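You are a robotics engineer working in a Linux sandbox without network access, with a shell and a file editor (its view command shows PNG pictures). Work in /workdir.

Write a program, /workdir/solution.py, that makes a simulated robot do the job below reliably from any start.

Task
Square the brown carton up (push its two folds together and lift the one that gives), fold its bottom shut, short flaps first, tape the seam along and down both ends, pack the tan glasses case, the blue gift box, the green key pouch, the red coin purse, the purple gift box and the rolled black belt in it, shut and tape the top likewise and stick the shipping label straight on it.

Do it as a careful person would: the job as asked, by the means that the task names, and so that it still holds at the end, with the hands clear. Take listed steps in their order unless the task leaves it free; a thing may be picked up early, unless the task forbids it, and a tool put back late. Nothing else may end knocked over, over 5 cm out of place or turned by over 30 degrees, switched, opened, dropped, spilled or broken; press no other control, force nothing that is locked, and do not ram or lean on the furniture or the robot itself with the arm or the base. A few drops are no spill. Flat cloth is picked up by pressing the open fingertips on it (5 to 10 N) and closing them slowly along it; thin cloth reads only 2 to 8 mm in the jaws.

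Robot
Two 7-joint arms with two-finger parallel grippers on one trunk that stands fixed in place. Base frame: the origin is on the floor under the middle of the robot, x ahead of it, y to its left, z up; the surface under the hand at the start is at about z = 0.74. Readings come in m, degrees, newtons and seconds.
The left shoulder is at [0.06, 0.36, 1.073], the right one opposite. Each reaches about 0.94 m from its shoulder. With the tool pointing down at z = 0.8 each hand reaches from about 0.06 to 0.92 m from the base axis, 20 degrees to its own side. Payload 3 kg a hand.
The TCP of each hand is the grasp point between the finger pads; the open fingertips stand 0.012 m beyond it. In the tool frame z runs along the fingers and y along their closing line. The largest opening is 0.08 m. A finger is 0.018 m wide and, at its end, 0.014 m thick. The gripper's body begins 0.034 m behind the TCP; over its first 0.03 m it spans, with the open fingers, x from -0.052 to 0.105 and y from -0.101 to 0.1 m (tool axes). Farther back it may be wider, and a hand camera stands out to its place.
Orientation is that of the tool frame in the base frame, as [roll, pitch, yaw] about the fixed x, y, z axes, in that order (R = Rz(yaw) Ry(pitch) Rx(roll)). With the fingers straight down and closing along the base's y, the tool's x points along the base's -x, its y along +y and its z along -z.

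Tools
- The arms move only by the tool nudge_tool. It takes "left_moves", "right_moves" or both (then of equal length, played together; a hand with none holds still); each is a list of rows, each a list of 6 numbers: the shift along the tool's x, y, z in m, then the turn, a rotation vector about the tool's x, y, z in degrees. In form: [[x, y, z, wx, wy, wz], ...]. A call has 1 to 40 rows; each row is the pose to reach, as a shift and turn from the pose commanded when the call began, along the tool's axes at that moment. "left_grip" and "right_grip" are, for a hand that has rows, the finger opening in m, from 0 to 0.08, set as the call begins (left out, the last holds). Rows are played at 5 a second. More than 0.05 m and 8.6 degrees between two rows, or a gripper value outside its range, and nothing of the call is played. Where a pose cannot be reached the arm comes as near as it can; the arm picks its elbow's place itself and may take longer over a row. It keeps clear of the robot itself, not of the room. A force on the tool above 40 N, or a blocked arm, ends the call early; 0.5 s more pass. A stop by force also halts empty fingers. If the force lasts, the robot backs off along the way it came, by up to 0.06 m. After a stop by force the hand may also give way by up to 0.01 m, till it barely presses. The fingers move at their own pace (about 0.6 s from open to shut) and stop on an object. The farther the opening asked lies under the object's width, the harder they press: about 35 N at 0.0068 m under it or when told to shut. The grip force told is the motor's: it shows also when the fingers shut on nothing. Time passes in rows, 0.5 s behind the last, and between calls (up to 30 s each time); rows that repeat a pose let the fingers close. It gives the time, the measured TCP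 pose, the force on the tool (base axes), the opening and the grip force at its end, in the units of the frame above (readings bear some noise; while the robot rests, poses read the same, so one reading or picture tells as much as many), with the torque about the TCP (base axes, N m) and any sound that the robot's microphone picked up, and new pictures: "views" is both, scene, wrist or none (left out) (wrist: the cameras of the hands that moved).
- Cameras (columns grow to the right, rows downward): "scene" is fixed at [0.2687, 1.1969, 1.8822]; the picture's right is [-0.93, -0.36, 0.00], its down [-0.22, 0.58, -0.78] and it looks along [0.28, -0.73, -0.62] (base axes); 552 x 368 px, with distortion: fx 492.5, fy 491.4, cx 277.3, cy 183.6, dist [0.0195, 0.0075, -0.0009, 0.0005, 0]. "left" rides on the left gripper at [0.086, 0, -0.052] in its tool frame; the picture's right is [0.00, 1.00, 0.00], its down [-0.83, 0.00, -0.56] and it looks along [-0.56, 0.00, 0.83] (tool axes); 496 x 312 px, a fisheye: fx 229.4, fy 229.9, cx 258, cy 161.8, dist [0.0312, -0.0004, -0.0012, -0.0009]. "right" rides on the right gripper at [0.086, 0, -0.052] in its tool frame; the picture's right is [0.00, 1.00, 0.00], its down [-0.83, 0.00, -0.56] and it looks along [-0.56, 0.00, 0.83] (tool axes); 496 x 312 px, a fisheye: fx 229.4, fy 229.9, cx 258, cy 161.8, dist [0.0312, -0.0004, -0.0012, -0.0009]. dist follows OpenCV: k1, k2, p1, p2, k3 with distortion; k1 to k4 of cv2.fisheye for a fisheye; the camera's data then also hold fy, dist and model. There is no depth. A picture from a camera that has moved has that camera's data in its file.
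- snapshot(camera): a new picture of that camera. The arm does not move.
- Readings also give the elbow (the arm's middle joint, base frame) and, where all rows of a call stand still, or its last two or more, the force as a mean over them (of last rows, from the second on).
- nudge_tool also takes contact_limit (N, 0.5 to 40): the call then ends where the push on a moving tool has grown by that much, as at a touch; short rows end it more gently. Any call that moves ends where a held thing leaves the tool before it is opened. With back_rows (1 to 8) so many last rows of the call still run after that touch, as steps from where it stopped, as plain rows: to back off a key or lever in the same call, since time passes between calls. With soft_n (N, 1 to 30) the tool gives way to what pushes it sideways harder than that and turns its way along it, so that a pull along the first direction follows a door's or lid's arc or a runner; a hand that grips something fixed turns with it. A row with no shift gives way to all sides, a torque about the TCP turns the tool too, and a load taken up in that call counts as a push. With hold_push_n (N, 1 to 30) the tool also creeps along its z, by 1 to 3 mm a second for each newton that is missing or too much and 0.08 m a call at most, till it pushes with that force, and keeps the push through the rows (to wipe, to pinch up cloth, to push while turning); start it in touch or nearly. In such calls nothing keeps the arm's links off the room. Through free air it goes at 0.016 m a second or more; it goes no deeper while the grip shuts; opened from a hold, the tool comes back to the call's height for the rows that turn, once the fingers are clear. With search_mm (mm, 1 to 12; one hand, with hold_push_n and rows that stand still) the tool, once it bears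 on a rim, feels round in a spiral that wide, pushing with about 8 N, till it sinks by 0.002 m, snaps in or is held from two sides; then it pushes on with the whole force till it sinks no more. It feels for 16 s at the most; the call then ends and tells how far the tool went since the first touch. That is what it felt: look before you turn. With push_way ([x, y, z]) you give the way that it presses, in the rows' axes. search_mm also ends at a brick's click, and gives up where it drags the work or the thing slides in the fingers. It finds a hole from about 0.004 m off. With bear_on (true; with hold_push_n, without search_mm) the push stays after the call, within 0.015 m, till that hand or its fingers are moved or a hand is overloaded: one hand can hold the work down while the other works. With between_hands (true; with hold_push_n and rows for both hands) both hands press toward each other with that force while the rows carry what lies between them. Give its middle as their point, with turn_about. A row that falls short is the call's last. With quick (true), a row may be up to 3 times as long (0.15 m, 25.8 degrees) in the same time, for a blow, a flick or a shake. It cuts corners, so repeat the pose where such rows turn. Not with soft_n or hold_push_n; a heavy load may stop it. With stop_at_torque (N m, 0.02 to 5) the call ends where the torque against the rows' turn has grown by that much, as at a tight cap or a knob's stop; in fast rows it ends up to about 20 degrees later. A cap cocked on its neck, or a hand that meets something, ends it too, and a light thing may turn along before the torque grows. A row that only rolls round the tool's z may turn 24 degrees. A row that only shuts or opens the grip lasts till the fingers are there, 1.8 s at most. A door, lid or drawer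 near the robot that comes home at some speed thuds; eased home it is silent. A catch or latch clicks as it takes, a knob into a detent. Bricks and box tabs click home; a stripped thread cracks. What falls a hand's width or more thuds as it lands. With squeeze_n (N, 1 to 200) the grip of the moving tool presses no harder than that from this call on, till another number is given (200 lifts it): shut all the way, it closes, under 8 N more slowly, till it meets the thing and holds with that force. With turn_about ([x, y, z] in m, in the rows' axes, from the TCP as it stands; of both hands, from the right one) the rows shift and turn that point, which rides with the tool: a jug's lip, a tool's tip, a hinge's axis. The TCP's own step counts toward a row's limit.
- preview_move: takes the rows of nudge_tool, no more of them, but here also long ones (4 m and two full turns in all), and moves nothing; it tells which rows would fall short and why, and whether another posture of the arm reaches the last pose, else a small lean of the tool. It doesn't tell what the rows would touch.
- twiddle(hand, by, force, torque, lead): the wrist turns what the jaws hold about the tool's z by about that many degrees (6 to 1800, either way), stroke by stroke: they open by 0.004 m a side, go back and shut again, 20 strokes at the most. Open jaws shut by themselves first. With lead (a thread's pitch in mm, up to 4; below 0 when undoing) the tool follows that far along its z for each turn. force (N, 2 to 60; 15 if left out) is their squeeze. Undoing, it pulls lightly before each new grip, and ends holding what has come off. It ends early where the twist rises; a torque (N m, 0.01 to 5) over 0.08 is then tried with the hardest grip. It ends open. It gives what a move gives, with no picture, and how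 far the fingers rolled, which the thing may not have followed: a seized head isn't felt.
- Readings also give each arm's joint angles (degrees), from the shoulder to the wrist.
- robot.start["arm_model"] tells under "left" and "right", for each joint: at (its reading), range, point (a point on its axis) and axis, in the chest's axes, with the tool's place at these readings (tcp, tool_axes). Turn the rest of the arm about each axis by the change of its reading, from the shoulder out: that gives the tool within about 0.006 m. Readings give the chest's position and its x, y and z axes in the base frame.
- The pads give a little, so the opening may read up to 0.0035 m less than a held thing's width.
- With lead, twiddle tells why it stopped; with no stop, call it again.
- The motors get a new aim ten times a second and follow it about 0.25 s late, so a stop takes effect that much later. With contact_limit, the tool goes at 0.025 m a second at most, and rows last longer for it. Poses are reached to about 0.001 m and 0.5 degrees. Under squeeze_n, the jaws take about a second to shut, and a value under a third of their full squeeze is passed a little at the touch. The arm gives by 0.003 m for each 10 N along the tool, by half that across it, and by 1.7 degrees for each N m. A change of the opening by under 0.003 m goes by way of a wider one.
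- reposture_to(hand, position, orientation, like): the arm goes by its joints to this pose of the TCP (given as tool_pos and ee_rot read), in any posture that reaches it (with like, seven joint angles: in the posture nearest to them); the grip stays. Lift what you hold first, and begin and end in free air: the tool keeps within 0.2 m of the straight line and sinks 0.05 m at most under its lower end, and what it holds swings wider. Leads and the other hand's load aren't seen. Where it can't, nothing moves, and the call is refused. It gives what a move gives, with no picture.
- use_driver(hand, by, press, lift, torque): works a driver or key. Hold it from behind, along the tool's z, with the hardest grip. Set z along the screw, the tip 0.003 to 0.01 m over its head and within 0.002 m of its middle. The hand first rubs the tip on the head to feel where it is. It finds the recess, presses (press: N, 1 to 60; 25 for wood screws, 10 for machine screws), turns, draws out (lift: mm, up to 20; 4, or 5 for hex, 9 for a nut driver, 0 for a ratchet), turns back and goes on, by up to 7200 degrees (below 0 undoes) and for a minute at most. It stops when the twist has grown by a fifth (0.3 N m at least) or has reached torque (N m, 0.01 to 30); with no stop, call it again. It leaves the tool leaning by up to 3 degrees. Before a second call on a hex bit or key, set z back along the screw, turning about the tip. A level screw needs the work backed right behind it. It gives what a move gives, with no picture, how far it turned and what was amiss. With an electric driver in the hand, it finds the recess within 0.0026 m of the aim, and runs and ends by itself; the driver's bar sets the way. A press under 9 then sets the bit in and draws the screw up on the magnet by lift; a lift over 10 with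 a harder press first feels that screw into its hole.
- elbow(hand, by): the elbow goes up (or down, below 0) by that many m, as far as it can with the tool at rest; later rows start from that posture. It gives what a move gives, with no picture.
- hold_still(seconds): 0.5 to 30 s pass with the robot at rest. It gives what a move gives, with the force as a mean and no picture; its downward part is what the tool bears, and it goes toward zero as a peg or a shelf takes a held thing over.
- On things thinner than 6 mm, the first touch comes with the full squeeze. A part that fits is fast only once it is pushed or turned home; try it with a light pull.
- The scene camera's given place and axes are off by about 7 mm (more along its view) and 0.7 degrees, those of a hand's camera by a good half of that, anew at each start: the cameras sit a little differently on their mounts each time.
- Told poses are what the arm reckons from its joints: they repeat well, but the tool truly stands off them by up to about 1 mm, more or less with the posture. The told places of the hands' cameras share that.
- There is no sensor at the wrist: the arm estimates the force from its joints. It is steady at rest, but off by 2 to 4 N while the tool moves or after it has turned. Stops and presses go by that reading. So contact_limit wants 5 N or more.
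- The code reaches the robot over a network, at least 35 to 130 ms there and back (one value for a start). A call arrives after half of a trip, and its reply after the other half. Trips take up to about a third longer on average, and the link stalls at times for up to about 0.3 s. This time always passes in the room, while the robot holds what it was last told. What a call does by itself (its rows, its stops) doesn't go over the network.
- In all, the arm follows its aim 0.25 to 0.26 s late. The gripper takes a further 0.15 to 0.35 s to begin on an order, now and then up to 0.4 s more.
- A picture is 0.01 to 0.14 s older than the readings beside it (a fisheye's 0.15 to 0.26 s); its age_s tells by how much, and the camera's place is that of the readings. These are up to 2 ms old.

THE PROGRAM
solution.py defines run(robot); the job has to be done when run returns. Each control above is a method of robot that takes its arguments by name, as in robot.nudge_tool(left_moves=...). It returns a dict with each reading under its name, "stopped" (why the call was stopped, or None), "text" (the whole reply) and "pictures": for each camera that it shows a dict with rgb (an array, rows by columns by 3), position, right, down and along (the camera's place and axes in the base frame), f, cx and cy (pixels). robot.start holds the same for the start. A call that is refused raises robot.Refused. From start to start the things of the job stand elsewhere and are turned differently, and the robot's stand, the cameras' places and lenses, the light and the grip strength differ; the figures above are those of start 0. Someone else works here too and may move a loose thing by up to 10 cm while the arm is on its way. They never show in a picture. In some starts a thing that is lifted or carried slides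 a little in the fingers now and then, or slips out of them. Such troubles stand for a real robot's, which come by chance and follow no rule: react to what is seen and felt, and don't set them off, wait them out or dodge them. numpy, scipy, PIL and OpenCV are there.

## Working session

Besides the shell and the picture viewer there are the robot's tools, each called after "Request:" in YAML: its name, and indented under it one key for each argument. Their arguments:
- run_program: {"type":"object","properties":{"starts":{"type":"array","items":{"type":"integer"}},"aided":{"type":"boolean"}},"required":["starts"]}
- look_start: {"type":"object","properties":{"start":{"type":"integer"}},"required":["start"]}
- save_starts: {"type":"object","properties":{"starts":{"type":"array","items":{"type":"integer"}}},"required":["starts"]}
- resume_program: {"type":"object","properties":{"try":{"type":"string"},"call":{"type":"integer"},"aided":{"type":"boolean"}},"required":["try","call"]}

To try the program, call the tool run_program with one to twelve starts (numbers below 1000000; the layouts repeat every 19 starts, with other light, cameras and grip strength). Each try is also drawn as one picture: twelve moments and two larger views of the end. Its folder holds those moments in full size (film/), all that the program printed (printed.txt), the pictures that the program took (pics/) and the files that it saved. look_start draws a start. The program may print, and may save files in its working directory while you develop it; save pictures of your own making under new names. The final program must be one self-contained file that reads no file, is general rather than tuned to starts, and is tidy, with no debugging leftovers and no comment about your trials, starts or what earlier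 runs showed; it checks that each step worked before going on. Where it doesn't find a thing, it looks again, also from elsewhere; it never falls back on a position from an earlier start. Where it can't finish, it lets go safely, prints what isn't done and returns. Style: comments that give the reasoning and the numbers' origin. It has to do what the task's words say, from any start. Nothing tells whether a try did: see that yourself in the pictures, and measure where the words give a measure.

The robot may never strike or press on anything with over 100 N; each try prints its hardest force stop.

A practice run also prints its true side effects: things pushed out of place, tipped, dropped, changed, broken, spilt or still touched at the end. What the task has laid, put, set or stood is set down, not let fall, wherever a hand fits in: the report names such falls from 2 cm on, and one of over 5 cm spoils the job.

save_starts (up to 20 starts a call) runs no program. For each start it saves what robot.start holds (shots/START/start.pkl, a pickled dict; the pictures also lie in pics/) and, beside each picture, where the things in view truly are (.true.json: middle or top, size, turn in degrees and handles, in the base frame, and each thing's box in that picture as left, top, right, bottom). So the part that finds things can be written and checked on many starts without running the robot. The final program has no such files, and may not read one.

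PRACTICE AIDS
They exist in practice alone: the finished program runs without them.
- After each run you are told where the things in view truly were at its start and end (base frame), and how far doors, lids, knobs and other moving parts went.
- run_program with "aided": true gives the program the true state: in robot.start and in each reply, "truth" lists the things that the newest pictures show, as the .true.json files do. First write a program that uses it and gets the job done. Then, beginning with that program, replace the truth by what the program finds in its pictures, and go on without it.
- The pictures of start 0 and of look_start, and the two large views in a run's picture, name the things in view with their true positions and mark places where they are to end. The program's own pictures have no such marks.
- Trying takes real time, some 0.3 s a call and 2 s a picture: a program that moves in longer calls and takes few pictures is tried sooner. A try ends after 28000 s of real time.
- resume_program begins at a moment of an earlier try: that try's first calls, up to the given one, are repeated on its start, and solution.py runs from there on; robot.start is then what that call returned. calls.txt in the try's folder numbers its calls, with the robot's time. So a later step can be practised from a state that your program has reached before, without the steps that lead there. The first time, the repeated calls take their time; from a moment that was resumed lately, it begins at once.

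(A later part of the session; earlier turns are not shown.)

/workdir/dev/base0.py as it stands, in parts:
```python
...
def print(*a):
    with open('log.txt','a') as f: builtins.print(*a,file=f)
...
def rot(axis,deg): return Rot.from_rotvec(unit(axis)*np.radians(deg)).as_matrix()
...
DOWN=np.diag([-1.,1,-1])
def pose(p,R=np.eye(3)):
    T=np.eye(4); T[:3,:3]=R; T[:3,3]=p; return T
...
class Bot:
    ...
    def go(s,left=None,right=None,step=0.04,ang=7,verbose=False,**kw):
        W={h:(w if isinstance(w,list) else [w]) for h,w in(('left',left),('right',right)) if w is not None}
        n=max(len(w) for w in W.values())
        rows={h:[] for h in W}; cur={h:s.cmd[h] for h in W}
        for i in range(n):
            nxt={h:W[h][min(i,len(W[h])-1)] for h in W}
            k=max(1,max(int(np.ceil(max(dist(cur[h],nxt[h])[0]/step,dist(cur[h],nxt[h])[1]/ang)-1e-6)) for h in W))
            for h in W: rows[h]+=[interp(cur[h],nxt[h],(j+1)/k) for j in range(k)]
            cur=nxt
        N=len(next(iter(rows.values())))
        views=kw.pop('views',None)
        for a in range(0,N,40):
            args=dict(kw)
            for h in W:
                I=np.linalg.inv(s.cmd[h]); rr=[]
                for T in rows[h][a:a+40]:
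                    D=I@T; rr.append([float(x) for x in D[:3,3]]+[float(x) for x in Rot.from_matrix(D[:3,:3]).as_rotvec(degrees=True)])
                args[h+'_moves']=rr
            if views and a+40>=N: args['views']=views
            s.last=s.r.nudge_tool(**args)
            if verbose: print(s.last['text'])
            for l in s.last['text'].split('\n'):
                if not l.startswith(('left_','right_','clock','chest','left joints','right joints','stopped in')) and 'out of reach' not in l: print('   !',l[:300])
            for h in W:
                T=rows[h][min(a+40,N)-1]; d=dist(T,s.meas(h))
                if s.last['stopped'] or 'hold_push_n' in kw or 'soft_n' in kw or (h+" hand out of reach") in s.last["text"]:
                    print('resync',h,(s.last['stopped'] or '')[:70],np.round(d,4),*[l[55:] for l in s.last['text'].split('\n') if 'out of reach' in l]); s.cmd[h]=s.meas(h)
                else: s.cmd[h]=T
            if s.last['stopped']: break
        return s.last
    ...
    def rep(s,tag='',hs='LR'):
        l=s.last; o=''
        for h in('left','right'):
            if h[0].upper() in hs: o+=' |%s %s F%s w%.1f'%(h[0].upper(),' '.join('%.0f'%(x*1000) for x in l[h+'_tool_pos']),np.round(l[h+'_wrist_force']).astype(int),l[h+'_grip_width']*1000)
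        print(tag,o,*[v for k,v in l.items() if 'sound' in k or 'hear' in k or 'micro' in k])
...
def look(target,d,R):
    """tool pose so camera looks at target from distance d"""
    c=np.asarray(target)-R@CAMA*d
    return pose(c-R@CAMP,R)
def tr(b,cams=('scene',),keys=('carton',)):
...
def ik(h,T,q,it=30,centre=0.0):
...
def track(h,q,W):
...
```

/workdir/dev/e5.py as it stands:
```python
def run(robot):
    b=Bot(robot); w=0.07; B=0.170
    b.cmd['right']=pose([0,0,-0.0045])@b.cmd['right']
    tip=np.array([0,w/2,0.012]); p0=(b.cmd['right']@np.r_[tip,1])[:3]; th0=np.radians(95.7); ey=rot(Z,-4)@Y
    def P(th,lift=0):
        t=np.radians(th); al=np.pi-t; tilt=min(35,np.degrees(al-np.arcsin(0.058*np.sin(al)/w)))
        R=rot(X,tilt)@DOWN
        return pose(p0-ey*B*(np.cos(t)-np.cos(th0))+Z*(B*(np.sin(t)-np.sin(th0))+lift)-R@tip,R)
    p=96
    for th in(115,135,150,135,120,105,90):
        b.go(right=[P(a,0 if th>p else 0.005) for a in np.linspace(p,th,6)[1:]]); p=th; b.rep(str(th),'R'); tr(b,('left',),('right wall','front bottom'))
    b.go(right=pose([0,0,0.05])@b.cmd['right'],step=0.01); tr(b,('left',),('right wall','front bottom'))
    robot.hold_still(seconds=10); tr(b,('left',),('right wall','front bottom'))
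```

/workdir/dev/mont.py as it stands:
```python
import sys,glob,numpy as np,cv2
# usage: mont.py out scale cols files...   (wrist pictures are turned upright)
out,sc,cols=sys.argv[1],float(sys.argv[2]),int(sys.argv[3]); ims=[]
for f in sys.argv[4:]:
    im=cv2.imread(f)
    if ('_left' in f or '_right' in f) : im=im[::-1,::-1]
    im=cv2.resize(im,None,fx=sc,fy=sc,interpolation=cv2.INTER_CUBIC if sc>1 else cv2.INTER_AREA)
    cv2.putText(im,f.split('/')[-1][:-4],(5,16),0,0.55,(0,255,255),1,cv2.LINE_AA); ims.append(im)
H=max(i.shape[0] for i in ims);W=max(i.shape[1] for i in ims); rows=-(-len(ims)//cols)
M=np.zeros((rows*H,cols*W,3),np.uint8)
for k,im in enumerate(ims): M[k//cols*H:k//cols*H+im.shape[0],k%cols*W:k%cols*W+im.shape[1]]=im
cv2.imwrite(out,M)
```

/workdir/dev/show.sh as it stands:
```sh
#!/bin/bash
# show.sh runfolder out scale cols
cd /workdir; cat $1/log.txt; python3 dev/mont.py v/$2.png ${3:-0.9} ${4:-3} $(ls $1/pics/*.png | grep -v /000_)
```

View /workdir/v/a.png

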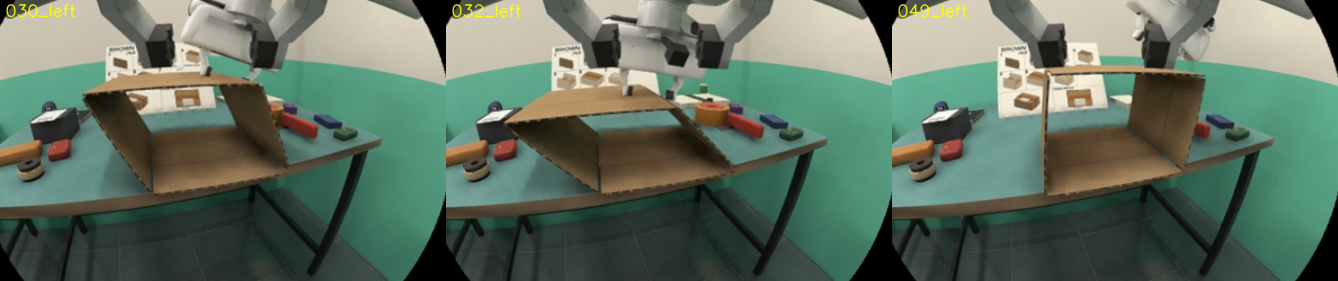

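```bash
cd /workdir
cat > /tmp/t.py <<'EOF'
exec(open('/workdir/dev/base0.py').read()); print=builtins.print
np.set_printoptions(precision=0,suppress=True)
qL=[15.7,-0.3,4.9,124,0,56.3,20.6];qR=[5,5,-1.4,121.9,0.2,53.2,3.6]
def H(h,roll,tilt=0):
    s=1 if h=='left' else -1
    z=np.array([0,-s,0.]); x=Z; R=np.array([x,np.cross(z,x),z]).T
    return rot(X,s*tilt)@rot(Y,roll)@R
for y0 in(-0.1,0.15):
  for h,q0,s in(('left',qL,1),('right',qR,-1)):
    q=q0
    for W in ([pose([0.64,y0+s*0.2,1.0],H(h,-20))],[pose([0.64,y0+s*0.135,0.87],H(h,-20))],[pose([0.68,y0+s*0.135,0.96],H(h,25)),pose([0.72,y0+s*0.135,0.877],H(h,70))],
      [pose([0.68,y0+s*0.135,0.877],H(h,170))],[pose([0.68,y0+s*0.135,0.96],H(h,90)),pose([0.68,y0+s*0.135,0.8],H(h,0,30))],[pose([0.68,y0+s*0.135,0.96],H(h,-90)),pose([0.68,y0+s*0.135,0.88],H(h,-179))]):
        q,e,m=track(h,q,W);print(h,q,round(e,4),round(m))
EOF
python3 /tmp/t.py; tail -2 runs/015_start2/calls.txt
```

```text
left [ -2.  28.   8. 113.  92.  83.  19.] 0.0 52
left [  3.  46.  10. 104.  96.  78.   9.] 0.0 53
left [  4.  56.  10.  85.  92.  78. 109.] 0.0 10
left [ -2.  51.  17.  95.  90.  74. 119.] 0.4445 0
left [ 8. 50. 12. 95. 76. 50. 44.] 0.054 0
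left [  -6.   52.   22.   96.   87.   71. -145.] 0.0 47
right [-17.  30.   1. 109.  78. 100.  20.] 0.0 55
right [-12.  45.   4. 106.  81.  92.  10.] 0.0 54
right [ -9.  54.   2.  87.  83.  94. 109.] 0.0 10
right [  2.  49. -12.  97.  90. 101. 119.] 0.4438 0
right [ 13.  47. -18. 100.  81.  76.  36.] 0.0536 0
right [   0.   49.  -10.   97.   89.  100. -145.] 0.0 50
left [-16.  33.  -5. 105.  76. 106.  20.] 0.0 51
left [-12.  46.  -2. 103.  79.  98.  10.] 0.0 53
left [-10.  55.  -4.  84.  83. 100. 109.] 0.0 10
left [  2.  52. -18.  95.  90. 107. 119.] 0.4451 0
left [ 14.  50. -25.  98.  82.  83.  34.] 0.0542 0
left [   1.   51.  -17.   95.   89.  107. -145.] 0.0 48
right [ -2.  30.  15. 111.  94.  77.  19.] 0.0 55
right [  4.  49.  16. 101.  97.  72.   9.] 0.0 50
right [  5.  58.  15.  81.  92.  72. 110.] 0.0 9
right [ -1.  54.  22.  92.  90.  68. 119.] 0.4465 0
right [ 9. 53. 17. 91. 75. 45. 47.] 0.0552 0
right [  -6.   55.   29.   92.   86.   65. -144.] 0.0001 44
39 51.6 s hold_still
40 51.7 s snapshot
```

```bash
cd /workdir && cat > /tmp/t.py <<'EOF'
exec(open('/workdir/dev/base0.py').read()); print=builtins.print
np.set_printoptions(precision=0,suppress=True,linewidth=200)
qR=[5,5,-1.4,121.9,0.2,53.2,3.6]
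NOSE=np.array([-0.196,-0.034,0]);RG=np.array([Z,-Y,X]).T
def G(p,yaw,a):
    R=rot(Z,yaw)@rot(X,a)@RG; return pose(np.array(p)-R@NOSE,R)
for yaw in(15,30,45,60,75,90):
  for c in([0.68,-0.05,0.94],[0.68,-0.05,0.855],[0.68,0.17,0.94],[0.68,0.17,0.855]):
    c=np.array(c);u=rot(Z,yaw)@Y
    q,e,m=track('right',qR,[pose([0.7,-0.3,1.1],DOWN),G(c+Z*0.1,90,0),G(c+Z*0.1,yaw,0)])
    o=[]
    for W in([G(c-u*0.16-Z*0.05,yaw,60)],[G(c-u*0.13+Z*0.012,yaw,0)],[G(c+u*0.13+Z*0.012,yaw,-15)],[G(c+u*0.14-Z*0.05,yaw,-60)]):
        q,e,m=track('right',q,W);o.append('e%.0f m%2.0f j5=%3.0f j6=%3.0f'%(e*1000,m,q[4],q[5]))
    print(yaw,c[1],c[2],' | '.join(o))
EOF
python3 /tmp/t.py
```

```text
15 -0.05 0.94 e0 m 0 j5=155 j6= 59 | e61 m 0 j5=164 j6= 34 | e256 m 0 j5=164 j6=  3 | e0 m 1 j5=143 j6=-26
15 -0.05 0.855 e0 m 0 j5=156 j6= 65 | e67 m 0 j5=164 j6= 45 | e174 m 0 j5=164 j6= 74 | e41 m 0 j5=164 j6= 79
15 0.17 0.94 e152 m 0 j5=164 j6= 53 | e129 m 0 j5=160 j6= 17 | e69 m 0 j5= 87 j6=-33 | e452 m 0 j5= 48 j6= 39
15 0.17 0.855 e209 m 0 j5=164 j6= 60 | e85 m 0 j5=164 j6= 60 | e59 m 0 j5=164 j6= 68 | e77 m 0 j5=164 j6= 63
30 -0.05 0.94 e0 m 3 j5=132 j6= 52 | e0 m16 j5=148 j6= 36 | e174 m 0 j5=164 j6= 35 | e243 m 0 j5=164 j6= 61
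30 -0.05 0.855 e0 m 3 j5=132 j6= 56 | e0 m13 j5=151 j6= 45 | e157 m 0 j5=164 j6= 51 | e38 m 0 j5=164 j6= 69
30 0.17 0.94 e52 m 0 j5=161 j6= 48 | e49 m 0 j5=164 j6= 26 | e32 m 0 j5=148 j6=-14 | e313 m 0 j5= 77 j6= 15
30 0.17 0.855 e40 m 0 j5=159 j6= 51 | e71 m 0 j5=164 j6= 34 | e87 m 0 j5=164 j6= 57 | e46 m 0 j5=164 j6= 55
45 -0.05 0.94 e0 m14 j5=111 j6= 53 | e0 m21 j5=124 j6= 44 | e20 m 0 j5=164 j6= 35 | e128 m 0 j5=164 j6= 57
45 -0.05 0.855 e0 m17 j5=111 j6= 55 | e0 m26 j5=129 j6= 49 | e29 m 0 j5=164 j6= 46 | e66 m 0 j5=164 j6= 60
45 0.17 0.94 e0 m 8 j5=111 j6= 31 | e0 m24 j5=140 j6= 21 | e69 m 0 j5=164 j6= 21 | e90 m 0 j5=164 j6=  1
45 0.17 0.855 e0 m 3 j5=112 j6= 35 | e0 m19 j5=145 j6= 28 | e97 m 0 j5=164 j6= 41 | e12 m 0 j5=164 j6= 51
60 -0.05 0.94 e66 m 0 j5=127 j6= 62 | e1917 m 0 j5=119 j6=112 | e1470 m 0 j5=154 j6=130 | e1745 m 0 j5=111 j6=-33
60 -0.05 0.855 e95 m 0 j5=164 j6= 65 | e1737 m 0 j5=-65 j6= 80 | e795 m 0 j5=-85 j6= 60 | e1008 m 0 j5=-67 j6= 73
60 0.17 0.94 e134 m 1 j5= 26 j6= 31 | e0 m 9 j5= 23 j6=  1 | e54 m 0 j5=  7 j6=-33 | e177 m 0 j5= -7 j6=-33
60 0.17 0.855 e106 m 0 j5=164 j6= 51 | e1665 m 0 j5=-68 j6= 75 | e963 m 0 j5=-86 j6= 58 | e1160 m 0 j5=-63 j6= 17
75 -0.05 0.94 e160 m 0 j5= 10 j6= 53 | e0 m 5 j5=  5 j6= 32 | e0 m17 j5=  2 j6=-13 | e32 m 0 j5=-15 j6=-33
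75 -0.05 0.855 e166 m 0 j5=  2 j6= 63 | e1906 m 0 j5= 98 j6=-33 | e947 m 0 j5=149 j6=-33 | e1012 m 0 j5=164 j6=-33
75 0.17 0.94 e188 m 0 j5=  3 j6= 40 | e0 m 3 j5= -6 j6= 31 | e0 m 9 j5= -9 j6=-24 | e79 m 0 j5= -6 j6=-33
75 0.17 0.855 e202 m 0 j5=  2 j6= 40 | e0 m 1 j5= -8 j6= 29 | e0 m 5 j5=-14 j6=-26 | e69 m 0 j5=-24 j6=-33
90 -0.05 0.94 e207 m 0 j5=  4 j6= 70 | e13 m 0 j5=  4 j6= 79 | e1810 m 0 j5=154 j6=-33 | e997 m 0 j5=164 j6=-33
90 -0.05 0.855 e209 m 0 j5=  3 j6= 71 | e44 m 0 j5=  2 j6= 81 | e1777 m 0 j5=151 j6=-33 | e977 m 0 j5=164 j6=-33
90 0.17 0.94 e251 m 0 j5=  1 j6= 50 | e52 m 3 j5=  0 j6= 49 | e0 m15 j5= -3 j6= -2 | e0 m 8 j5=-31 j6=-25
90 0.17 0.855 e255 m 0 j5=  1 j6= 47 | e48 m 1 j5= -1 j6= 56 | e1696 m 0 j5=-90 j6=103 | e1376 m 0 j5=-79 j6= 53
```

```bash
cd /workdir && cat >> dev/base0.py <<'EOF'
def H(h,roll,tilt=0):
    s=1 if h=='left' else -1
    z=np.array([0,-s,0.]); x=Z; R=np.array([x,np.cross(z,x),z]).T
    return rot(X,s*tilt)@rot(Y,roll)@R
def at(p,R,q=(0,0,0.012)): return pose(np.array(p,float)-R@np.array(q,float),R)
EOF
cat > dev/e6.py <<'EOF'
def run(robot):
    b=Bot(robot)
    C=pose([0.650,-0.1135,0.828],rot(Z,-3))
    def hands(C,gap):
        return dict(left=C@at([0,0.123+gap-0.004,0.035],H('left',-30)),right=C@at([0,-0.123-gap-0.004,0.035],H('right',-30)))
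    w=hands(C,0.03)
    b.go(left=[pose([0.5,0.2,1.0],DOWN),pose([0,0.05,0.08])@w['left'],w['left']],right=[pose([0.6,-0.33,1.02],DOWN),pose([0,-0.03,0.08])@w['right'],w['right']],left_grip=0.05,right_grip=0.05); b.rep()
    b.go(**hands(C,-0.003),step=0.01); b.rep('pinch')
    W=[hands(pose([0.65+0.03*s,-0.11+0.07*s,0.90],rot(Z,-3+3*s)@rot(Y,90*s)),-0.003) for s in np.linspace(0,1,14)]
    C=pose([0.68,-0.04,0.885],rot(Y,90)); W.append(hands(C,-0.003))
    b.go(left=[w['left'] for w in W],right=[w['right'] for w in W],step=0.02); b.rep('turned'); tr(b,('scene',),('carton',))
    C=pose([0.68,-0.04,0.877],rot(Y,90))
    b.go(**hands(C,-0.003),step=0.004); b.rep('set')
    b.go(**hands(C,0.03),step=0.01); b.rep('free')
    b.go(left=[pose([0,0.04,0.2])@b.cmd['left'],look([0.68,-0.04,0.95],0.33,rot(Z,-60)@DOWN)],right=[pose([0,-0.04,0.2])@b.cmd['right'],look([0.68,-0.04,0.95],0.33,rot(Z,60)@rot(Y,-20)@DOWN)])
    tr(b,('left','right','scene'),('carton',))
EOF
cat dev/base0.py dev/e6.py > solution.py
```

```text
(no output)
```

Request:
resume_program:
  try: "015_start2"
  call: 39
  aided: true

```text
start 2: the program ran to its end; ended at 69 s after 10 calls; force stops 2, the hardest at 52 N; side effects: none; picture: runs/016_start2/film.png
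truly, at the start (base frame, m): brown carton middle [0.738, 0.035, 0.742], turned -90.0 degrees; tan glasses case middle [0.737, 0.368, 0.756], turned 106.0 degrees; brown carton inside top [0.693, 0.035, 0.828], turned -90.0 degrees; blue gift box middle [0.707, -0.547, 0.751], turned -17.0 degrees; green key pouch middle [0.595, -0.501, 0.751], turned 97.0 degrees; red coin purse middle [0.735, 0.24, 0.752], turned -167.0 degrees; purple gift box middle [0.88, -0.517, 0.754], turned 151.0 degrees; rolled black belt middle [0.64, 0.277, 0.755], turned 103.0 degrees; shipping label middle [0.848, 0.3, 0.815], turned -90.0 degrees; brown carton right bottom flap middle [0.648, -0.17, 0.745], turned to -0.0 degrees (shut 90.0, open 0.0); brown carton back bottom flap middle [0.644, -0.135, 0.752], turned to 0.0 degrees (shut 90.0, open 0.0); brown carton left bottom flap middle [0.648, 0.07, 0.749], turned to 0.0 degrees (shut 90.0, open 0.0); brown carton back wall middle [0.738, -0.135, 0.752], turned to 178.0 degrees (shut 90.0, open 0.0); brown carton front bottom flap middle [0.644, 0.035, 0.742], turned to 0.0 degrees (shut 90.0, open 0.0); red tape gun middle [0.752, -0.35, 0.769], turned 0.0 degrees; brown carton left wall middle [0.738, 0.07, 0.749], turned to 2.0 degrees (shut 90.0, open 0.0)
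truly, at the end (base frame, m): brown carton middle [0.592, -0.042, 0.876], turned -90.0 degrees; tan glasses case middle [0.737, 0.368, 0.756], turned 106.0 degrees; brown carton inside top [0.679, -0.043, 0.921], turned -90.0 degrees; green key pouch middle [0.595, -0.501, 0.751], turned 97.0 degrees; red coin purse middle [0.735, 0.24, 0.752], turned -167.0 degrees; purple gift box middle [0.88, -0.517, 0.754], turned 151.0 degrees; rolled black belt middle [0.64, 0.277, 0.755], turned 103.0 degrees; shipping label middle [0.848, 0.3, 0.815], turned -90.0 degrees; brown carton left bottom flap middle [0.68, 0.078, 0.966], turned to 1.1 degrees (shut 90.0, open 0.0); brown carton right bottom flap middle [0.678, -0.164, 0.966], turned to -0.0 degrees (shut 90.0, open 0.0); brown carton left wall middle [0.68, 0.079, 0.876], turned to 90.1 degrees (shut 90.0, open 0.0); brown carton right wall middle [0.679, -0.164, 0.876], turned to 90.1 degrees (shut 90.0, open 0.0); brown carton back bottom flap middle [0.766, -0.043, 0.97], turned to 0.0 degrees (shut 90.0, open 0.0); brown carton front bottom flap middle [0.593, -0.042, 0.97], turned to 0.7 degrees (shut 90.0, open 0.0); brown carton back wall middle [0.766, -0.043, 0.876], turned to 89.9 degrees (shut 90.0, open 0.0); brown carton right top flap middle [0.678, -0.164, 0.787], turned to -0.0 degrees (shut 90.0, open 0.0)
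truly, parts that move: brown carton right bottom flap turns from 90 (shut) to 0 (open) degrees: -0 at the start, -0 to -0 on the way, -0 at the end; brown carton back bottom flap turns from 90 (shut) to 0 (open) degrees: 0 at the start, 0 to 0 on the way, 0 at the end; brown carton left bottom flap turns from 90 (shut) to 0 (open) degrees: 0 at the start, 0 to 1.1 on the way, 1.1 at the end; brown carton back wall turns from 90 (shut) to 0 (open) degrees: 178 at the start, 45 to 178 on the way, 89.9 at the end; brown carton front bottom flap turns from 90 (shut) to 0 (open) degrees: 0 at the start, 0 to 0.7 on the way, 0.7 at the end; brown carton left wall turns from 90 (shut) to 0 (open) degrees: 2 at the start, 2 to 90.6 on the way, 90.1 at the end; brown carton right wall turns from 90 (shut) to 0 (open) degrees: 95.9 at the start, 82.7 to 135 on the way, 90.1 at the end; brown carton right top flap turns from 90 (shut) to 0 (open) degrees: -0 at the start, -0 to -0 on the way, -0 at the end
```

```bash
cd /workdir && dev/show.sh $(ls -d runs/* | tail -1) a 0.8 4
```

```text
   ! stops so far: 2, the hardest at 52 N
  |L 658 47 863 F[ 7  1 -5] w49.9 |R 641 -283 863 F[ 3  4 -1] w49.9
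   ! stops so far: 2, the hardest at 52 N
pinch  |L 657 19 863 F[ 6 10 -2] w49.9 |R 644 -253 864 F[ 3 -3  2] w50.3
   ! stops so far: 2, the hardest at 52 N
turned  |L 715 92 885 F[  4  10 -10] w49.9 |R 716 -180 885 F[ 3 -3 -1] w49.9
   TRUTH brown carton [0.593, -0.044, 0.883] yaw -90.0 tilt 89; brown carton inside [0.679, -0.044, 0.929] yaw -90.0 tilt None; left wall=90.2; right wall=90.2; left top flap=-0; left bottom flap=1.1; right bottom flap=-0; right top flap=-0; back wall=89.8; back bottom flap=0; back top flap=0
   ! stops so far: 2, the hardest at 52 N
set  |L 716 93 878 F[ 5 12 -8] w49.9 |R 716 -179 880 F[ 2 -2  4] w49.9
   ! stops so far: 2, the hardest at 52 N
free  |L 714 121 878 F[  3   1 -11] w49.9 |R 715 -207 880 F[3 6 4] w49.9
   ! stops so far: 2, the hardest at 52 N
resync right  [1.338000e-01 1.392543e+02] an: row 8 (row 8: joint 7 at its end (1 is at the shoulder); short by 0.003 m and 3.0 degrees)
   TRUTH brown carton [0.592, -0.042, 0.876] yaw -90.0 tilt 90; brown carton inside [0.679, -0.043, 0.921] yaw -90.0 tilt None; left bottom flap=1.1; right bottom flap=-0; left wall=90.1; right wall=90.1; back bottom flap=0; front bottom flap=0.7; back wall=89.9; right top flap=-0
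```

View /workdir/v/a.png

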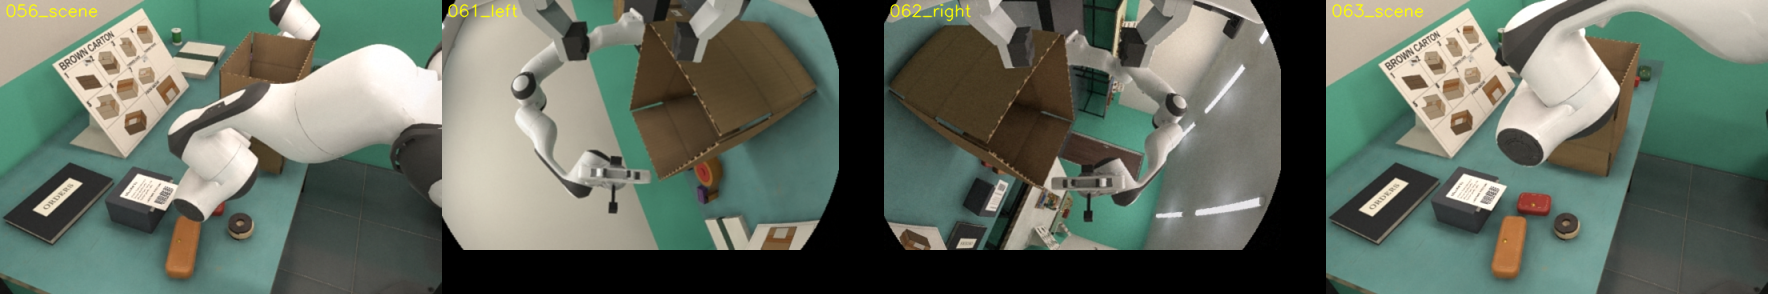

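```bash
cd /workdir && sed -i "s/'right joints','stopped in'))/'right joints','stopped in','stops so far'))/" dev/base0.py
cat > dev/e7.py <<'EOF'
C=np.array([0.6795,-0.0425,0.923])
def S(h,phi,r=0.055,off=0.003):
    s=1 if h=='left' else -1; t=np.radians(phi)
    p=C+[0.028,s*(0.122-r*np.sin(t)+off*np.cos(t)),r*np.cos(t)+off*np.sin(t)]
    k=0.054 if phi<=90 else 0.04
    if phi>90: p=p+[0,s*0.014*max(0,1-(phi-90)/20),0]
    return at(p,DOWN,(0,-s*k,0.012))
def run(robot):
    b=Bot(robot)
    b.go(left=[pose([0.7,0.2,1.06],H('left',20)),pose([0.7,0.2,1.06],H('left',-20,60)),pose([0,0.02,0.07])@S('left',0),pose([0,0.02,0])@S('left',0)],
         right=[pose([0.7,-0.28,1.06],H('right',20)),pose([0.7,-0.28,1.06],H('right',-20,60)),pose([0,-0.02,0.07])@S('right',0),pose([0,-0.02,0])@S('right',0)],left_grip=0.08,right_grip=0.08); b.rep()
    p=0
    for phi in (45,90,20,110,40,130,60):
        b.go(**{h:[S(h,a) for a in np.linspace(p,phi,int(abs(phi-p)/10)+2)[1:]] for h in('left','right')},**(dict(contact_limit=20) if phi>90 else {})); p=phi; b.rep(str(phi))
        tr(b,('scene',),('bottom flap','inside','left wall'))
EOF
cat dev/base0.py dev/e7.py > solution.py; tail -6 runs/016_start2/calls.txt
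```

```text
44 64.2 s nudge_tool
45 65.6 s nudge_tool
46 68.6 s nudge_tool
47 68.7 s snapshot
48 68.8 s snapshot
49 68.8 s snapshot
```

Request:
resume_program:
  try: "016_start2"
  call: 45
  aided: true

```text
start 2: the program ran to its end; ended at 91 s after 15 calls; force stops 0; side effects: none; picture: runs/017_start2/film.png
truly, at the start (base frame, m): brown carton middle [0.738, 0.035, 0.742], turned -90.0 degrees; tan glasses case middle [0.737, 0.368, 0.756], turned 106.0 degrees; brown carton inside top [0.693, 0.035, 0.828], turned -90.0 degrees; blue gift box middle [0.707, -0.547, 0.751], turned -17.0 degrees; green key pouch middle [0.595, -0.501, 0.751], turned 97.0 degrees; red coin purse middle [0.735, 0.24, 0.752], turned -167.0 degrees; purple gift box middle [0.88, -0.517, 0.754], turned 151.0 degrees; rolled black belt middle [0.64, 0.277, 0.755], turned 103.0 degrees; shipping label middle [0.848, 0.3, 0.815], turned -90.0 degrees; brown carton right bottom flap middle [0.648, -0.17, 0.745], turned to -0.0 degrees (shut 90.0, open 0.0); brown carton back bottom flap middle [0.644, -0.135, 0.752], turned to 0.0 degrees (shut 90.0, open 0.0); brown carton left bottom flap middle [0.648, 0.07, 0.749], turned to 0.0 degrees (shut 90.0, open 0.0); brown carton back wall middle [0.738, -0.135, 0.752], turned to 178.0 degrees (shut 90.0, open 0.0); brown carton front bottom flap middle [0.644, 0.035, 0.742], turned to 0.0 degrees (shut 90.0, open 0.0); red tape gun middle [0.752, -0.35, 0.769], turned 0.0 degrees; brown carton left wall middle [0.738, 0.07, 0.749], turned to 2.0 degrees (shut 90.0, open 0.0)
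truly, at the end (base frame, m): brown carton middle [0.592, -0.04, 0.876], turned -91.0 degrees; tan glasses case middle [0.737, 0.368, 0.756], turned 106.0 degrees; brown carton inside top [0.679, -0.041, 0.921], turned -91.0 degrees; blue gift box middle [0.707, -0.547, 0.751], turned -17.0 degrees; green key pouch middle [0.595, -0.501, 0.751], turned 97.0 degrees; red coin purse middle [0.735, 0.24, 0.752], turned -167.0 degrees; purple gift box middle [0.88, -0.517, 0.754], turned 151.0 degrees; rolled black belt middle [0.64, 0.277, 0.755], turned 103.0 degrees; shipping label middle [0.848, 0.3, 0.815], turned -90.0 degrees; brown carton left bottom flap middle [0.679, 0.04, 0.941], turned to 65.6 degrees (shut 90.0, open 0.0); brown carton right bottom flap middle [0.679, -0.126, 0.941], turned to 65.7 degrees (shut 90.0, open 0.0); brown carton left wall middle [0.68, 0.079, 0.876], turned to 88.6 degrees (shut 90.0, open 0.0); brown carton right wall middle [0.678, -0.165, 0.876], turned to 88.6 degrees (shut 90.0, open 0.0); brown carton back bottom flap middle [0.766, -0.046, 0.97], turned to 0.0 degrees (shut 90.0, open 0.0); brown carton back wall middle [0.766, -0.046, 0.876], turned to 91.4 degrees (shut 90.0, open 0.0); brown carton front bottom flap middle [0.593, -0.04, 0.97], turned to 0.7 degrees (shut 90.0, open 0.0)
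truly, parts that move: brown carton right bottom flap turns from 90 (shut) to 0 (open) degrees: -0 at the start, -0 to 127.4 on the way, 65.7 at the end; brown carton back bottom flap turns from 90 (shut) to 0 (open) degrees: 0 at the start, 0 to 0 on the way, 0 at the end; brown carton left bottom flap turns from 90 (shut) to 0 (open) degrees: 0 at the start, 0 to 127.8 on the way, 65.6 at the end; brown carton back wall turns from 90 (shut) to 0 (open) degrees: 178 at the start, 89.4 to 178 on the way, 91.4 at the end; brown carton front bottom flap turns from 90 (shut) to 0 (open) degrees: 0 at the start, 0 to 0.7 on the way, 0.7 at the end; brown carton left wall turns from 90 (shut) to 0 (open) degrees: 2 at the start, 2 to 90.6 on the way, 88.6 at the end; brown carton right wall turns from 90 (shut) to 0 (open) degrees: 82.7 at the start, 82.7 to 90.6 on the way, 88.6 at the end; brown carton back top flap turns from 90 (shut) to 0 (open) degrees: 0 at the start, 0 to 0 on the way, 0 at the end
```

```bash
cd /workdir && dev/show.sh $(ls -d runs/* | tail -1) a 0.7 4
```

```text
  |L 708 156 989 F[ 0 -1  1] w80.0 |R 709 -245 988 F[1 1 0] w80.0
45  |L 709 98 977 F[-2  4  2] w79.6 |R 709 -186 975 F[ 1 -2  3] w79.6
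   TRUTH brown carton inside [0.68, -0.043, 0.921] yaw -90.0 tilt None; left bottom flap=40.9; right bottom flap=40.2; left wall=90.1; back bottom flap=0; front bottom flap=0.7
90  |L 708 79 939 F[0 0 4] w79.6 |R 709 -167 939 F[ 2 -2  5] w80.0
   TRUTH brown carton inside [0.679, -0.044, 0.921] yaw -90.0 tilt None; left bottom flap=87.1; right bottom flap=86.7; left wall=90.2; back bottom flap=0
20  |L 708 118 987 F[ 0 -3 -1] w80.0 |R 709 -206 985 F[ 1  0 -2] w80.0
   TRUTH brown carton inside [0.679, -0.044, 0.921] yaw -90.0 tilt None; left bottom flap=43.1; right bottom flap=42.8; left wall=90.1; back bottom flap=0; front bottom flap=0.7
110  |L 708 67 920 F[0 3 4] w80.0 |R 708 -153 919 F[-2  0  5] w80.0
   TRUTH brown carton inside [0.679, -0.044, 0.921] yaw -90.0 tilt None; left bottom flap=108.5; right bottom flap=108.5; left wall=90; back bottom flap=0
40  |L 708 101 978 F[-1  0 -1] w80.0 |R 709 -188 977 F[0 3 2] w80.0
   TRUTH brown carton inside [0.679, -0.042, 0.921] yaw -91.0 tilt None; left bottom flap=55; right bottom flap=55; left wall=89.2; back bottom flap=0; front bottom flap=0.7
130  |L 708 74 903 F[ 1 -1  6] w80.0 |R 708 -161 902 F[0 0 3] w80.0
   TRUTH brown carton inside [0.679, -0.042, 0.921] yaw -91.0 tilt None; left wall=89.2; left bottom flap=127.8; right bottom flap=127.4; back bottom flap=0
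60  |L 708 87 964 F[0 0 0] w80.0 |R 709 -176 964 F[ 0  0 -1] w80.0
   TRUTH brown carton inside [0.679, -0.041, 0.921] yaw -91.0 tilt None; left bottom flap=65.6; right bottom flap=65.7; left wall=88.6; back bottom flap=0; front bottom flap=0.7
```

View /workdir/v/a.png

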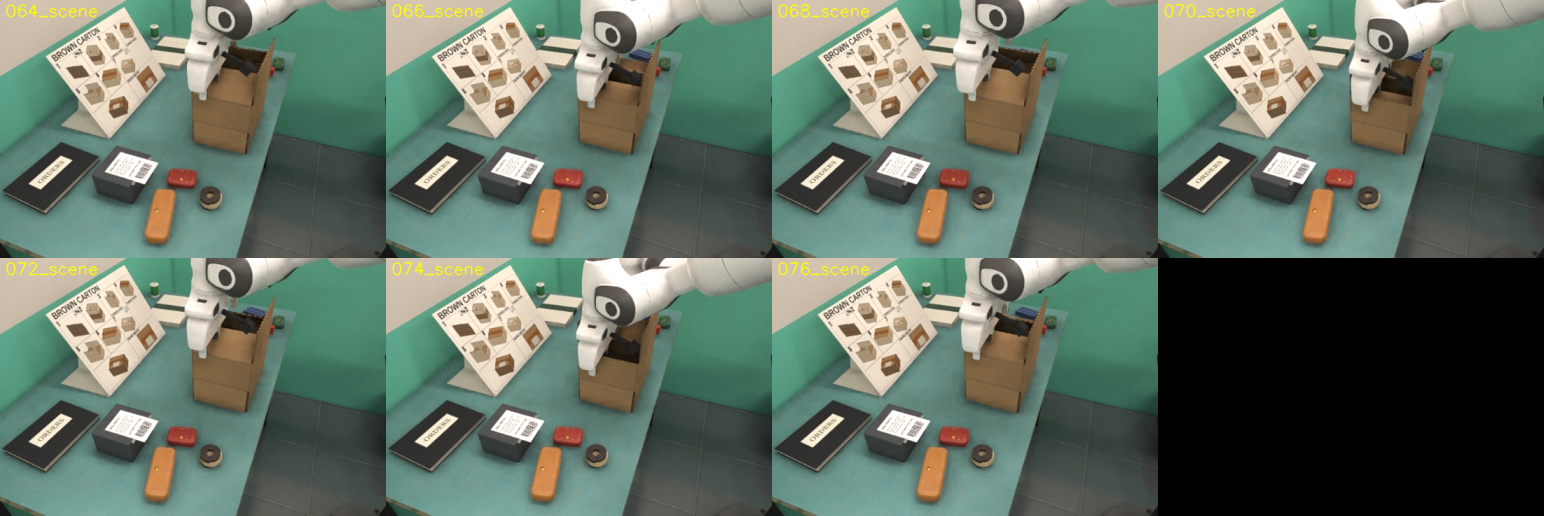

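```bash
cd /workdir
sed -n '1,/^def run/p' dev/e7.py | head -n -1 > dev/e8.py; cat >> dev/e8.py <<'EOF'
def Lf(h,phi,r=0.055,off=0.003):
    s=1 if h=='left' else -1; t=np.radians(phi)
    p=C+[s*(0.087-r*np.sin(t)+off*np.cos(t)),0,0.004+r*np.cos(t)+off*np.sin(t)]
    R=rot(Y,s*(15 if s>0 else 35))@(rot(Z,-179.9)@DOWN if s>0 else DOWN)
    return at(p,R,(-0.009,0,0.012))
def run(robot):
    b=Bot(robot)
    robot.hold_still(seconds=20)
    b.go(**{h:[S(h,a) for a in np.linspace(120,50,8)] for h in('left','right')})
    tr(b,('scene',),('bottom flap','inside','left wall'))
    b.go(left=pose([0.72,0.1,1.08],DOWN),right=pose([0.7,-0.19,1.08],DOWN))
    b.go(left=[pose([0.74,0.15,1.08],rot(Z,90)@DOWN),pose([0.8,0.1,1.08],rot(Z,179)@DOWN),pose([0.02,0,0.07])@Lf('left',0,0.05),pose([0.02,0,0])@Lf('left',0,0.05)],
         right=[pose([0.6,-0.25,1.08],DOWN),pose([0.55,-0.2,1.08],DOWN),pose([-0.02,0,0.07])@Lf('right',0,0.05),pose([-0.02,0,0])@Lf('right',0,0.05)]); b.rep()
    print(b.last['left_joint angles'],b.last['right_joint angles'])
    p=0
    for phi in (15,30,50,70,90,20):
        b.go(**{h:[Lf(h,a,0.05) for a in np.linspace(p,phi,int(abs(phi-p)/10)+2)[1:]] for h in('left','right')}); p=phi; b.rep(str(phi))
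        tr(b,('scene',),('bottom flap','inside','left wall'))
EOF
cat dev/base0.py dev/e8.py > solution.py; tail -4 runs/017_start2/calls.txt; python3 - <<'EOF'
exec(open('/workdir/dev/base0.py').read()); print=builtins.print
print(track('left',[15.7,-0.3,4.9,124,0,56.3,20.6],[pose([0.74,0.15,1.08],rot(Z,90)@DOWN),pose([0.8,0.1,1.08],rot(Z,179)@DOWN),pose([0.8,-0.04,1.06],rot(Y,15)@rot(Z,179)@DOWN)]))
print(track('left',[15.7,-0.3,4.9,124,0,56.3,20.6],[pose([0.74,0.15,1.08],rot(Z,-90)@DOWN),pose([0.8,0.1,1.08],rot(Z,-179)@DOWN),pose([0.8,-0.04,1.06],rot(Y,15)@rot(Z,179)@DOWN)]))
EOF
```

```text
57 88.5 s nudge_tool
58 88.5 s snapshot
59 90.7 s nudge_tool
60 90.8 s snapshot
(array([ 37.0676104 ,  71.38959667, -86.0962967 ,  16.30901913,
        84.94142068, 117.75657775, 119.        ]), np.float64(0.40496590101981594), np.float64(0.0))
(array([ 2.42835924e+01,  5.86080791e+01,  7.26525646e+00,  3.10905670e+01,
        1.12840821e-01,  1.00672502e+02, -1.51608408e+02]), np.float64(0.10325428233715588), np.float64(23.383615975188516))
```

```bash
cd /workdir && cat > /tmp/t.py <<'EOF'
exec(open('/workdir/dev/base0.py').read()); print=builtins.print
np.set_printoptions(precision=0,suppress=True,linewidth=200)
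qR=[5,5,-1.4,121.9,0.2,53.2,3.6]
NOSE=np.array([-0.196,-0.034,0]);RG=np.array([Z,-Y,X]).T
for flip in(0,1):
 for be in(20,35,50):
  K=rot(Y,-be)@rot(Z,180*flip)
  def G(p,yaw,a):
    R=rot(Z,yaw)@rot(X,a)@RG; return pose(np.array(p)-R@NOSE,R@K)
  q1,e,m=track('right',qR,[pose([0.7,-0.3,0.9],rot(Z,-90*flip)@DOWN),pose([0.7,-0.3,0.77],DOWN@K)]); print('flip',flip,'beta',be,q1)
  for yaw in(0,30,45,60,75,90):
   o=[]
   for c in([0.65,-0.04,0.93],[0.65,-0.04,0.846],[0.65,0.1,0.93],[0.65,0.1,0.846]):
    c=np.array(c);u=rot(Z,yaw)@Y
    q,e,m=track('right',q1,[pose([0.65,-0.3,1.05],DOWN@K)])
    E=[];M=[]
    for W in([G(c-u*0.15+Z*0.05,yaw,15),G(c-u*0.15-Z*0.05,yaw,15)],[G(c-u*0.13+Z*0.012,yaw,0)],[G(c+u*0.13+Z*0.012,yaw,-30)],[G(c+u*0.14-Z*0.05,yaw,-70)]):
        q,e,m=track('right',q,W);E.append(e);M.append(m)
    o.append('e%4.0f m %s'%(max(E)*1000,' '.join('%2.0f'%m for m in M)))
   print('  %2d'%yaw,' | '.join(o))
EOF
python3 /tmp/t.py
```

```text
flip 0 beta 20 [  9.  41.  -3. 117.  -2.   2.   8.]
   0 e  42 m  0  8 41 19 | e  51 m  0  4 27 14 | e 120 m 23 31 13  6 | e 134 m 15 22 26  5
  30 e  14 m 37 41  0  0 | e  27 m 37 25  0  0 | e 150 m 31 20  0  0 | e 142 m 21  3  0  0
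  45 e  92 m 29 46  0  0 | e  67 m 41 52  0  0 | e   0 m 25 45  0  0 | e   5 m 40 44  0  0
  60 e  45 m 23 37  3  0 | e 178 m 32 46  0  0 | e  15 m 15 31  0  0 | e  82 m 26 41  0  0
  75 e  76 m 11 29 32  0 | e  43 m 21 36 29  0 | e1539 m  0  0  0  0 | e 394 m  0  8  0  0
  90 e1393 m  2  0  0  0 | e1853 m  7  0  0  0 | e 186 m  0  7 15  0 | e1625 m  4  9  0  0
flip 0 beta 35 [ 14.  45.  -9. 122.  -2. -21.  11.]
   0 e  55 m  0 22 43  0 | e  64 m  0 10 48  0 | e 155 m 35 39  6  6 | e 173 m 15 32 21  6
  30 e 165 m  8 18  0  0 | e 249 m 22 39  8  0 | e 283 m  0  0  0  0 | e 324 m 14 27  0  0
  45 e  12 m 11 24  2  0 | e   0 m 21 34  0  0 | e 153 m  1 11  0  0 | e 176 m 12 26  3  0
  60 e  86 m 10 23  0  0 | e  26 m 18 30  0  0 | e   8 m  0 12 17  0 | e   0 m  8 20  4  0
  75 e 296 m  0  2  8  0 | e 387 m  0  7  1  0 | e 162 m  0  0  2  0 | e1467 m  0  0  0  0
  90 e 997 m  0  0  0  0 | e1333 m  4  0  0  0 | e 319 m  0  2  8  0 | e 393 m  0  6 11  0
flip 0 beta 50 [ 20.  52. -14. 122.   2. -33.  14.]
   0 e 100 m 17 40 49 11 | e 110 m  5 26 45 12 | e 205 m 17 34 22 13 | e 213 m 15 34  6  5
  30 e 212 m  0  1  0  0 | e 248 m  4  8  0  0 | e 317 m  0  0  0  0 | e 362 m  0  0  0  0
  45 e 138 m  1 10  0  0 | e 176 m  8 17  0  0 | e 204 m  0  0  0  0 | e 240 m  0  4  0  0
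  60 e  27 m  0 12 12  0 | e   0 m  7 18 27 15 | e 102 m  0  2  0  0 | e 134 m  0  5  0  0
  75 e  76 m  0  0  2  1 | e1080 m  0  0  0  0 | e1171 m  0  0  0  0 | e1178 m  0  0  0  0
  90 e 263 m  0  4 10  0 | e 390 m  2  8 14  0 | e 887 m  0  0  0  0 | e 271 m  0  1  5  0
flip 1 beta 20 [ 60.  63. -54. 109.  90.  34. 119.]
   0 e   1 m  0  0  0  0 | e  13 m  0  0  0  0 | e 120 m  0  1  0  6 | e 128 m  0  2  0  2
  30 e   6 m  0  0  0  0 | e  26 m  0  1  0  0 | e   2 m  0  0  0  0 | e   4 m  0  1  0  0
  45 e 792 m  0  0  0  0 | e 729 m  0  0  0  0 | e 814 m  0  0  0  0 | e 728 m  0  0  0  0
  60 e 818 m  0  0  0  0 | e 772 m  0  0  0  0 | e 854 m  0  0  0  0 | e 803 m  0  0  0  0
  75 e 861 m  0  0  0  0 | e 816 m  0  0  0  0 | e 922 m  0  0  0  0 | e 885 m  0  0  0  0
  90 e 883 m  0  0  0  1 | e 973 m  0  0  0  0 | e 918 m  0  0  0  1 | e 900 m  0  0  0  3
flip 1 beta 35 [-14.  52.  32. 112.  56. -30. 119.]
   0 e 369 m  0  0  0  0 | e 356 m  0  2  0  0 | e 396 m  0  0  0  0 | e 384 m  0  0  0  0
  30 e 693 m  0  0  0  0 | e 745 m  0  0  0  0 | e1824 m  0  0  0  0 | e 754 m  0  0  0  0
  45 e1551 m  0  0  0  0 | e1838 m  0  0  0  0 | e1822 m  0  0  0  0 | e1824 m  0  0  0  0
  60 e 449 m  0  0  0  0 | e1699 m  0  0  0  0 | e1575 m  0  0  0  0 | e1731 m  0  0  0  0
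  75 e1055 m  0  0  0  0 | e1252 m  0  0  0  0 | e1443 m  0  0  0  0 | e 431 m  0  0  0  0
  90 e1203 m  0  0  0  0 | e1263 m  0  0  0  0 | e1245 m  0  0  0  0 | e1362 m  0  0  0  0
flip 1 beta 50 [-33.  68.  50. 120.  26. -33. 119.]
   0 e 100 m  8 16  0  1 | e 101 m  7 24 44 10 | e 204 m  9 39 22 13 | e 222 m  8 27  9  6
  30 e 699 m  0  0  0  0 | e 752 m  0  0  0  0 | e 776 m  0  0  0  0 | e 752 m  0  0  0  0
  45 e1865 m  0  0  0  0 | e1824 m  0  0  0  0 | e 627 m  0  0  0  0 | e1824 m  0  0  0  0
  60 e1713 m  0  0  0  0 | e1736 m  0  0  0  0 | e1661 m  0  0  0  0 | e 973 m  0  0  0  0
  75 e1019 m  0  0  0  0 | e1492 m  0  0  0  0 | e1552 m  0  0  0  0 | e 927 m  0  0  0  0
  90 e 969 m  0  0  0  0 | e1409 m  0  0  0  0 | e1647 m  0  0  0  0 | e 987 m  0  0  0  0
```

```bash
cd /workdir && cat > /tmp/t.py <<'EOF'
exec(open('/workdir/dev/base0.py').read()); print=builtins.print
np.set_printoptions(precision=0,suppress=True,linewidth=200)
qR=[5,5,-1.4,121.9,0.2,53.2,3.6]
NOSE=np.array([-0.196,-0.034,0]);RG=np.array([Z,-Y,X]).T
for be in(0,20):
  K=rot(Y,-be)
  def G(p,yaw,a):
    R=rot(Z,yaw)@rot(X,a)@RG; return pose(np.array(p)-R@NOSE,R@K)
  for yaw in(60,75,90):
   for q3 in(0,35,60):
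    o=[]
    for c in([0.64,-0.04,0.93],[0.64,-0.04,0.846],[0.64,0.1,0.93],[0.64,0.1,0.846]):
     c=np.array(c);u=rot(Z,yaw)@Y
     q,e=ik('right',G(c+Z*0.05,yaw,0),[-10-q3*0.8,25,q3,100,80,70,0],60)
     E=[];M=[]
     for W in([G(c-u*0.14+Z*0.05,yaw,5),G(c-u*0.14-Z*0.05,yaw,5)],[G(c-u*0.13+Z*0.012,yaw,0)],[G(c+u*0.13+Z*0.012,yaw,-30)],[G(c+u*0.14-Z*0.05,yaw,-65)]):
        q,e,m=track('right',q,W);E.append(e);M.append(m)
     o.append('e%4.0f m %s'%(max(E)*1000,' '.join('%2.0f'%m for m in M)))
    print(be,'%2d %2d'%(yaw,q3),' | '.join(o),q)
EOF
python3 /tmp/t.py
```

```text
0 60  0 e  51 m 45 53 10  0 | e  18 m 41 50  7  0 | e  83 m 36 47  0  0 | e  38 m 31 43  0  0 [  -2.   66.   64.  121.  164.   58. -114.]
0 60 35 e  26 m 48 62 10  0 | e   2 m 46 55  7  0 | e  70 m 40 54  0  0 | e  25 m 36 47  0  0 [  -3.   67.   64.  120.  164.   57. -115.]
0 60 60 e  62 m 52 56  9  0 | e   0 m 46 49  8  0 | e  67 m 43 48  0  0 | e  24 m 38 41  0  0 [  -3.   67.   64.  120.  164.   57. -115.]
0 75  0 e   0 m 49 59 26 14 | e   0 m 48 52 25 18 | e   0 m 45 51 23  6 | e   0 m 40 44 20  8 [ 29.  26.  27. 136. 156.  67. -68.]
0 75 35 e   0 m 48 53 25 11 | e   0 m 43 46 24 20 | e   0 m 42 45 23  8 | e   0 m 35 39 22 12 [  7.  35.  47. 135. 152.  62. -78.]
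0 75 60 e   0 m 45 48 30 15 | e   0 m 39 42 27 20 | e   0 m 39 42 24  8 | e   0 m 32 35 23 14 [  0.  40.  53. 134. 150.  59. -83.]
0 90  0 e   0 m 37 45 26 10 | e   0 m 33 38 26 15 | e  18 m  9 11 12  2 | e1680 m  3  0  0  0 [ 164.   78.   91.    6.  -89.   62. -209.]
0 90 35 e   0 m 35 41 25  9 | e   0 m 30 34 25 16 | e  19 m  9 11 13  2 | e1678 m  3  0  0  0 [ 164.   78.   91.    6.  -89.   62. -209.]
0 90 60 e   0 m 34 37 27 11 | e   0 m 27 31 26 17 | e  20 m  9 11 12  2 | e1678 m  3  0  0  0 [ 164.   78.   91.    6.  -89.   62. -209.]
20 60  0 e  29 m 36 48  2  0 | e 184 m 47 59  0  0 | e  10 m 29 42  0  0 | e  54 m 41 55  0  0 [139.  99. -81. 104. 164.  10.  52.]
20 60 35 e  29 m 33 46 15  0 | e 159 m 44 58  0  0 | e  13 m 24 38  0  0 | e  54 m 39 49  0  0 [139.  99. -81. 104. 164.  10.  52.]
20 60 60 e 219 m 29 42  0  0 | e  85 m 42 54  0  0 | e 129 m 22 35  0  0 | e  54 m 35 44  0  0 [139.  99. -81. 104. 164.  10.  52.]
20 75  0 e  66 m 31 43 31  0 | e  58 m 40 51 28  0 | e 135 m 22 34 21  0 | e 114 m 32 43 10  0 [ 16.  28.  45. 138. 164.  60. -87.]
20 75 35 e  72 m 27 38 28  0 | e  82 m 37 47 27  0 | e 135 m 18 30 20  0 | e 106 m 28 40  7  0 [  -7.   49.   65.  137.  164.   60. -109.]
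20 75 60 e  63 m 24 35 30  0 | e  79 m 34 44 22  0 | e 135 m 16 27 18  0 | e 106 m 26 37  5  0 [  -9.   52.   66.  137.  164.   60. -112.]
20 90  0 e   0 m 21 36 25  4 | e   0 m 33 42 23  7 | e1631 m  6  7  0  0 | e 150 m 14 17  9  0 [-28.  99.  68. 154. -12. -33.  15.]
20 90 35 e   0 m 19 32 24  2 | e   0 m 29 39 22  8 | e1631 m  6  8  0  0 | e 150 m 15 17  8  0 [-28.  99.  68. 154. -12. -33.  15.]
20 90 60 e   0 m 17 30 24  1 | e   0 m 27 36 25  7 | e1631 m  6  7  0  0 | e 150 m 15 17  8  0 [-28.  99.  68. 154. -12. -33.  15.]
```

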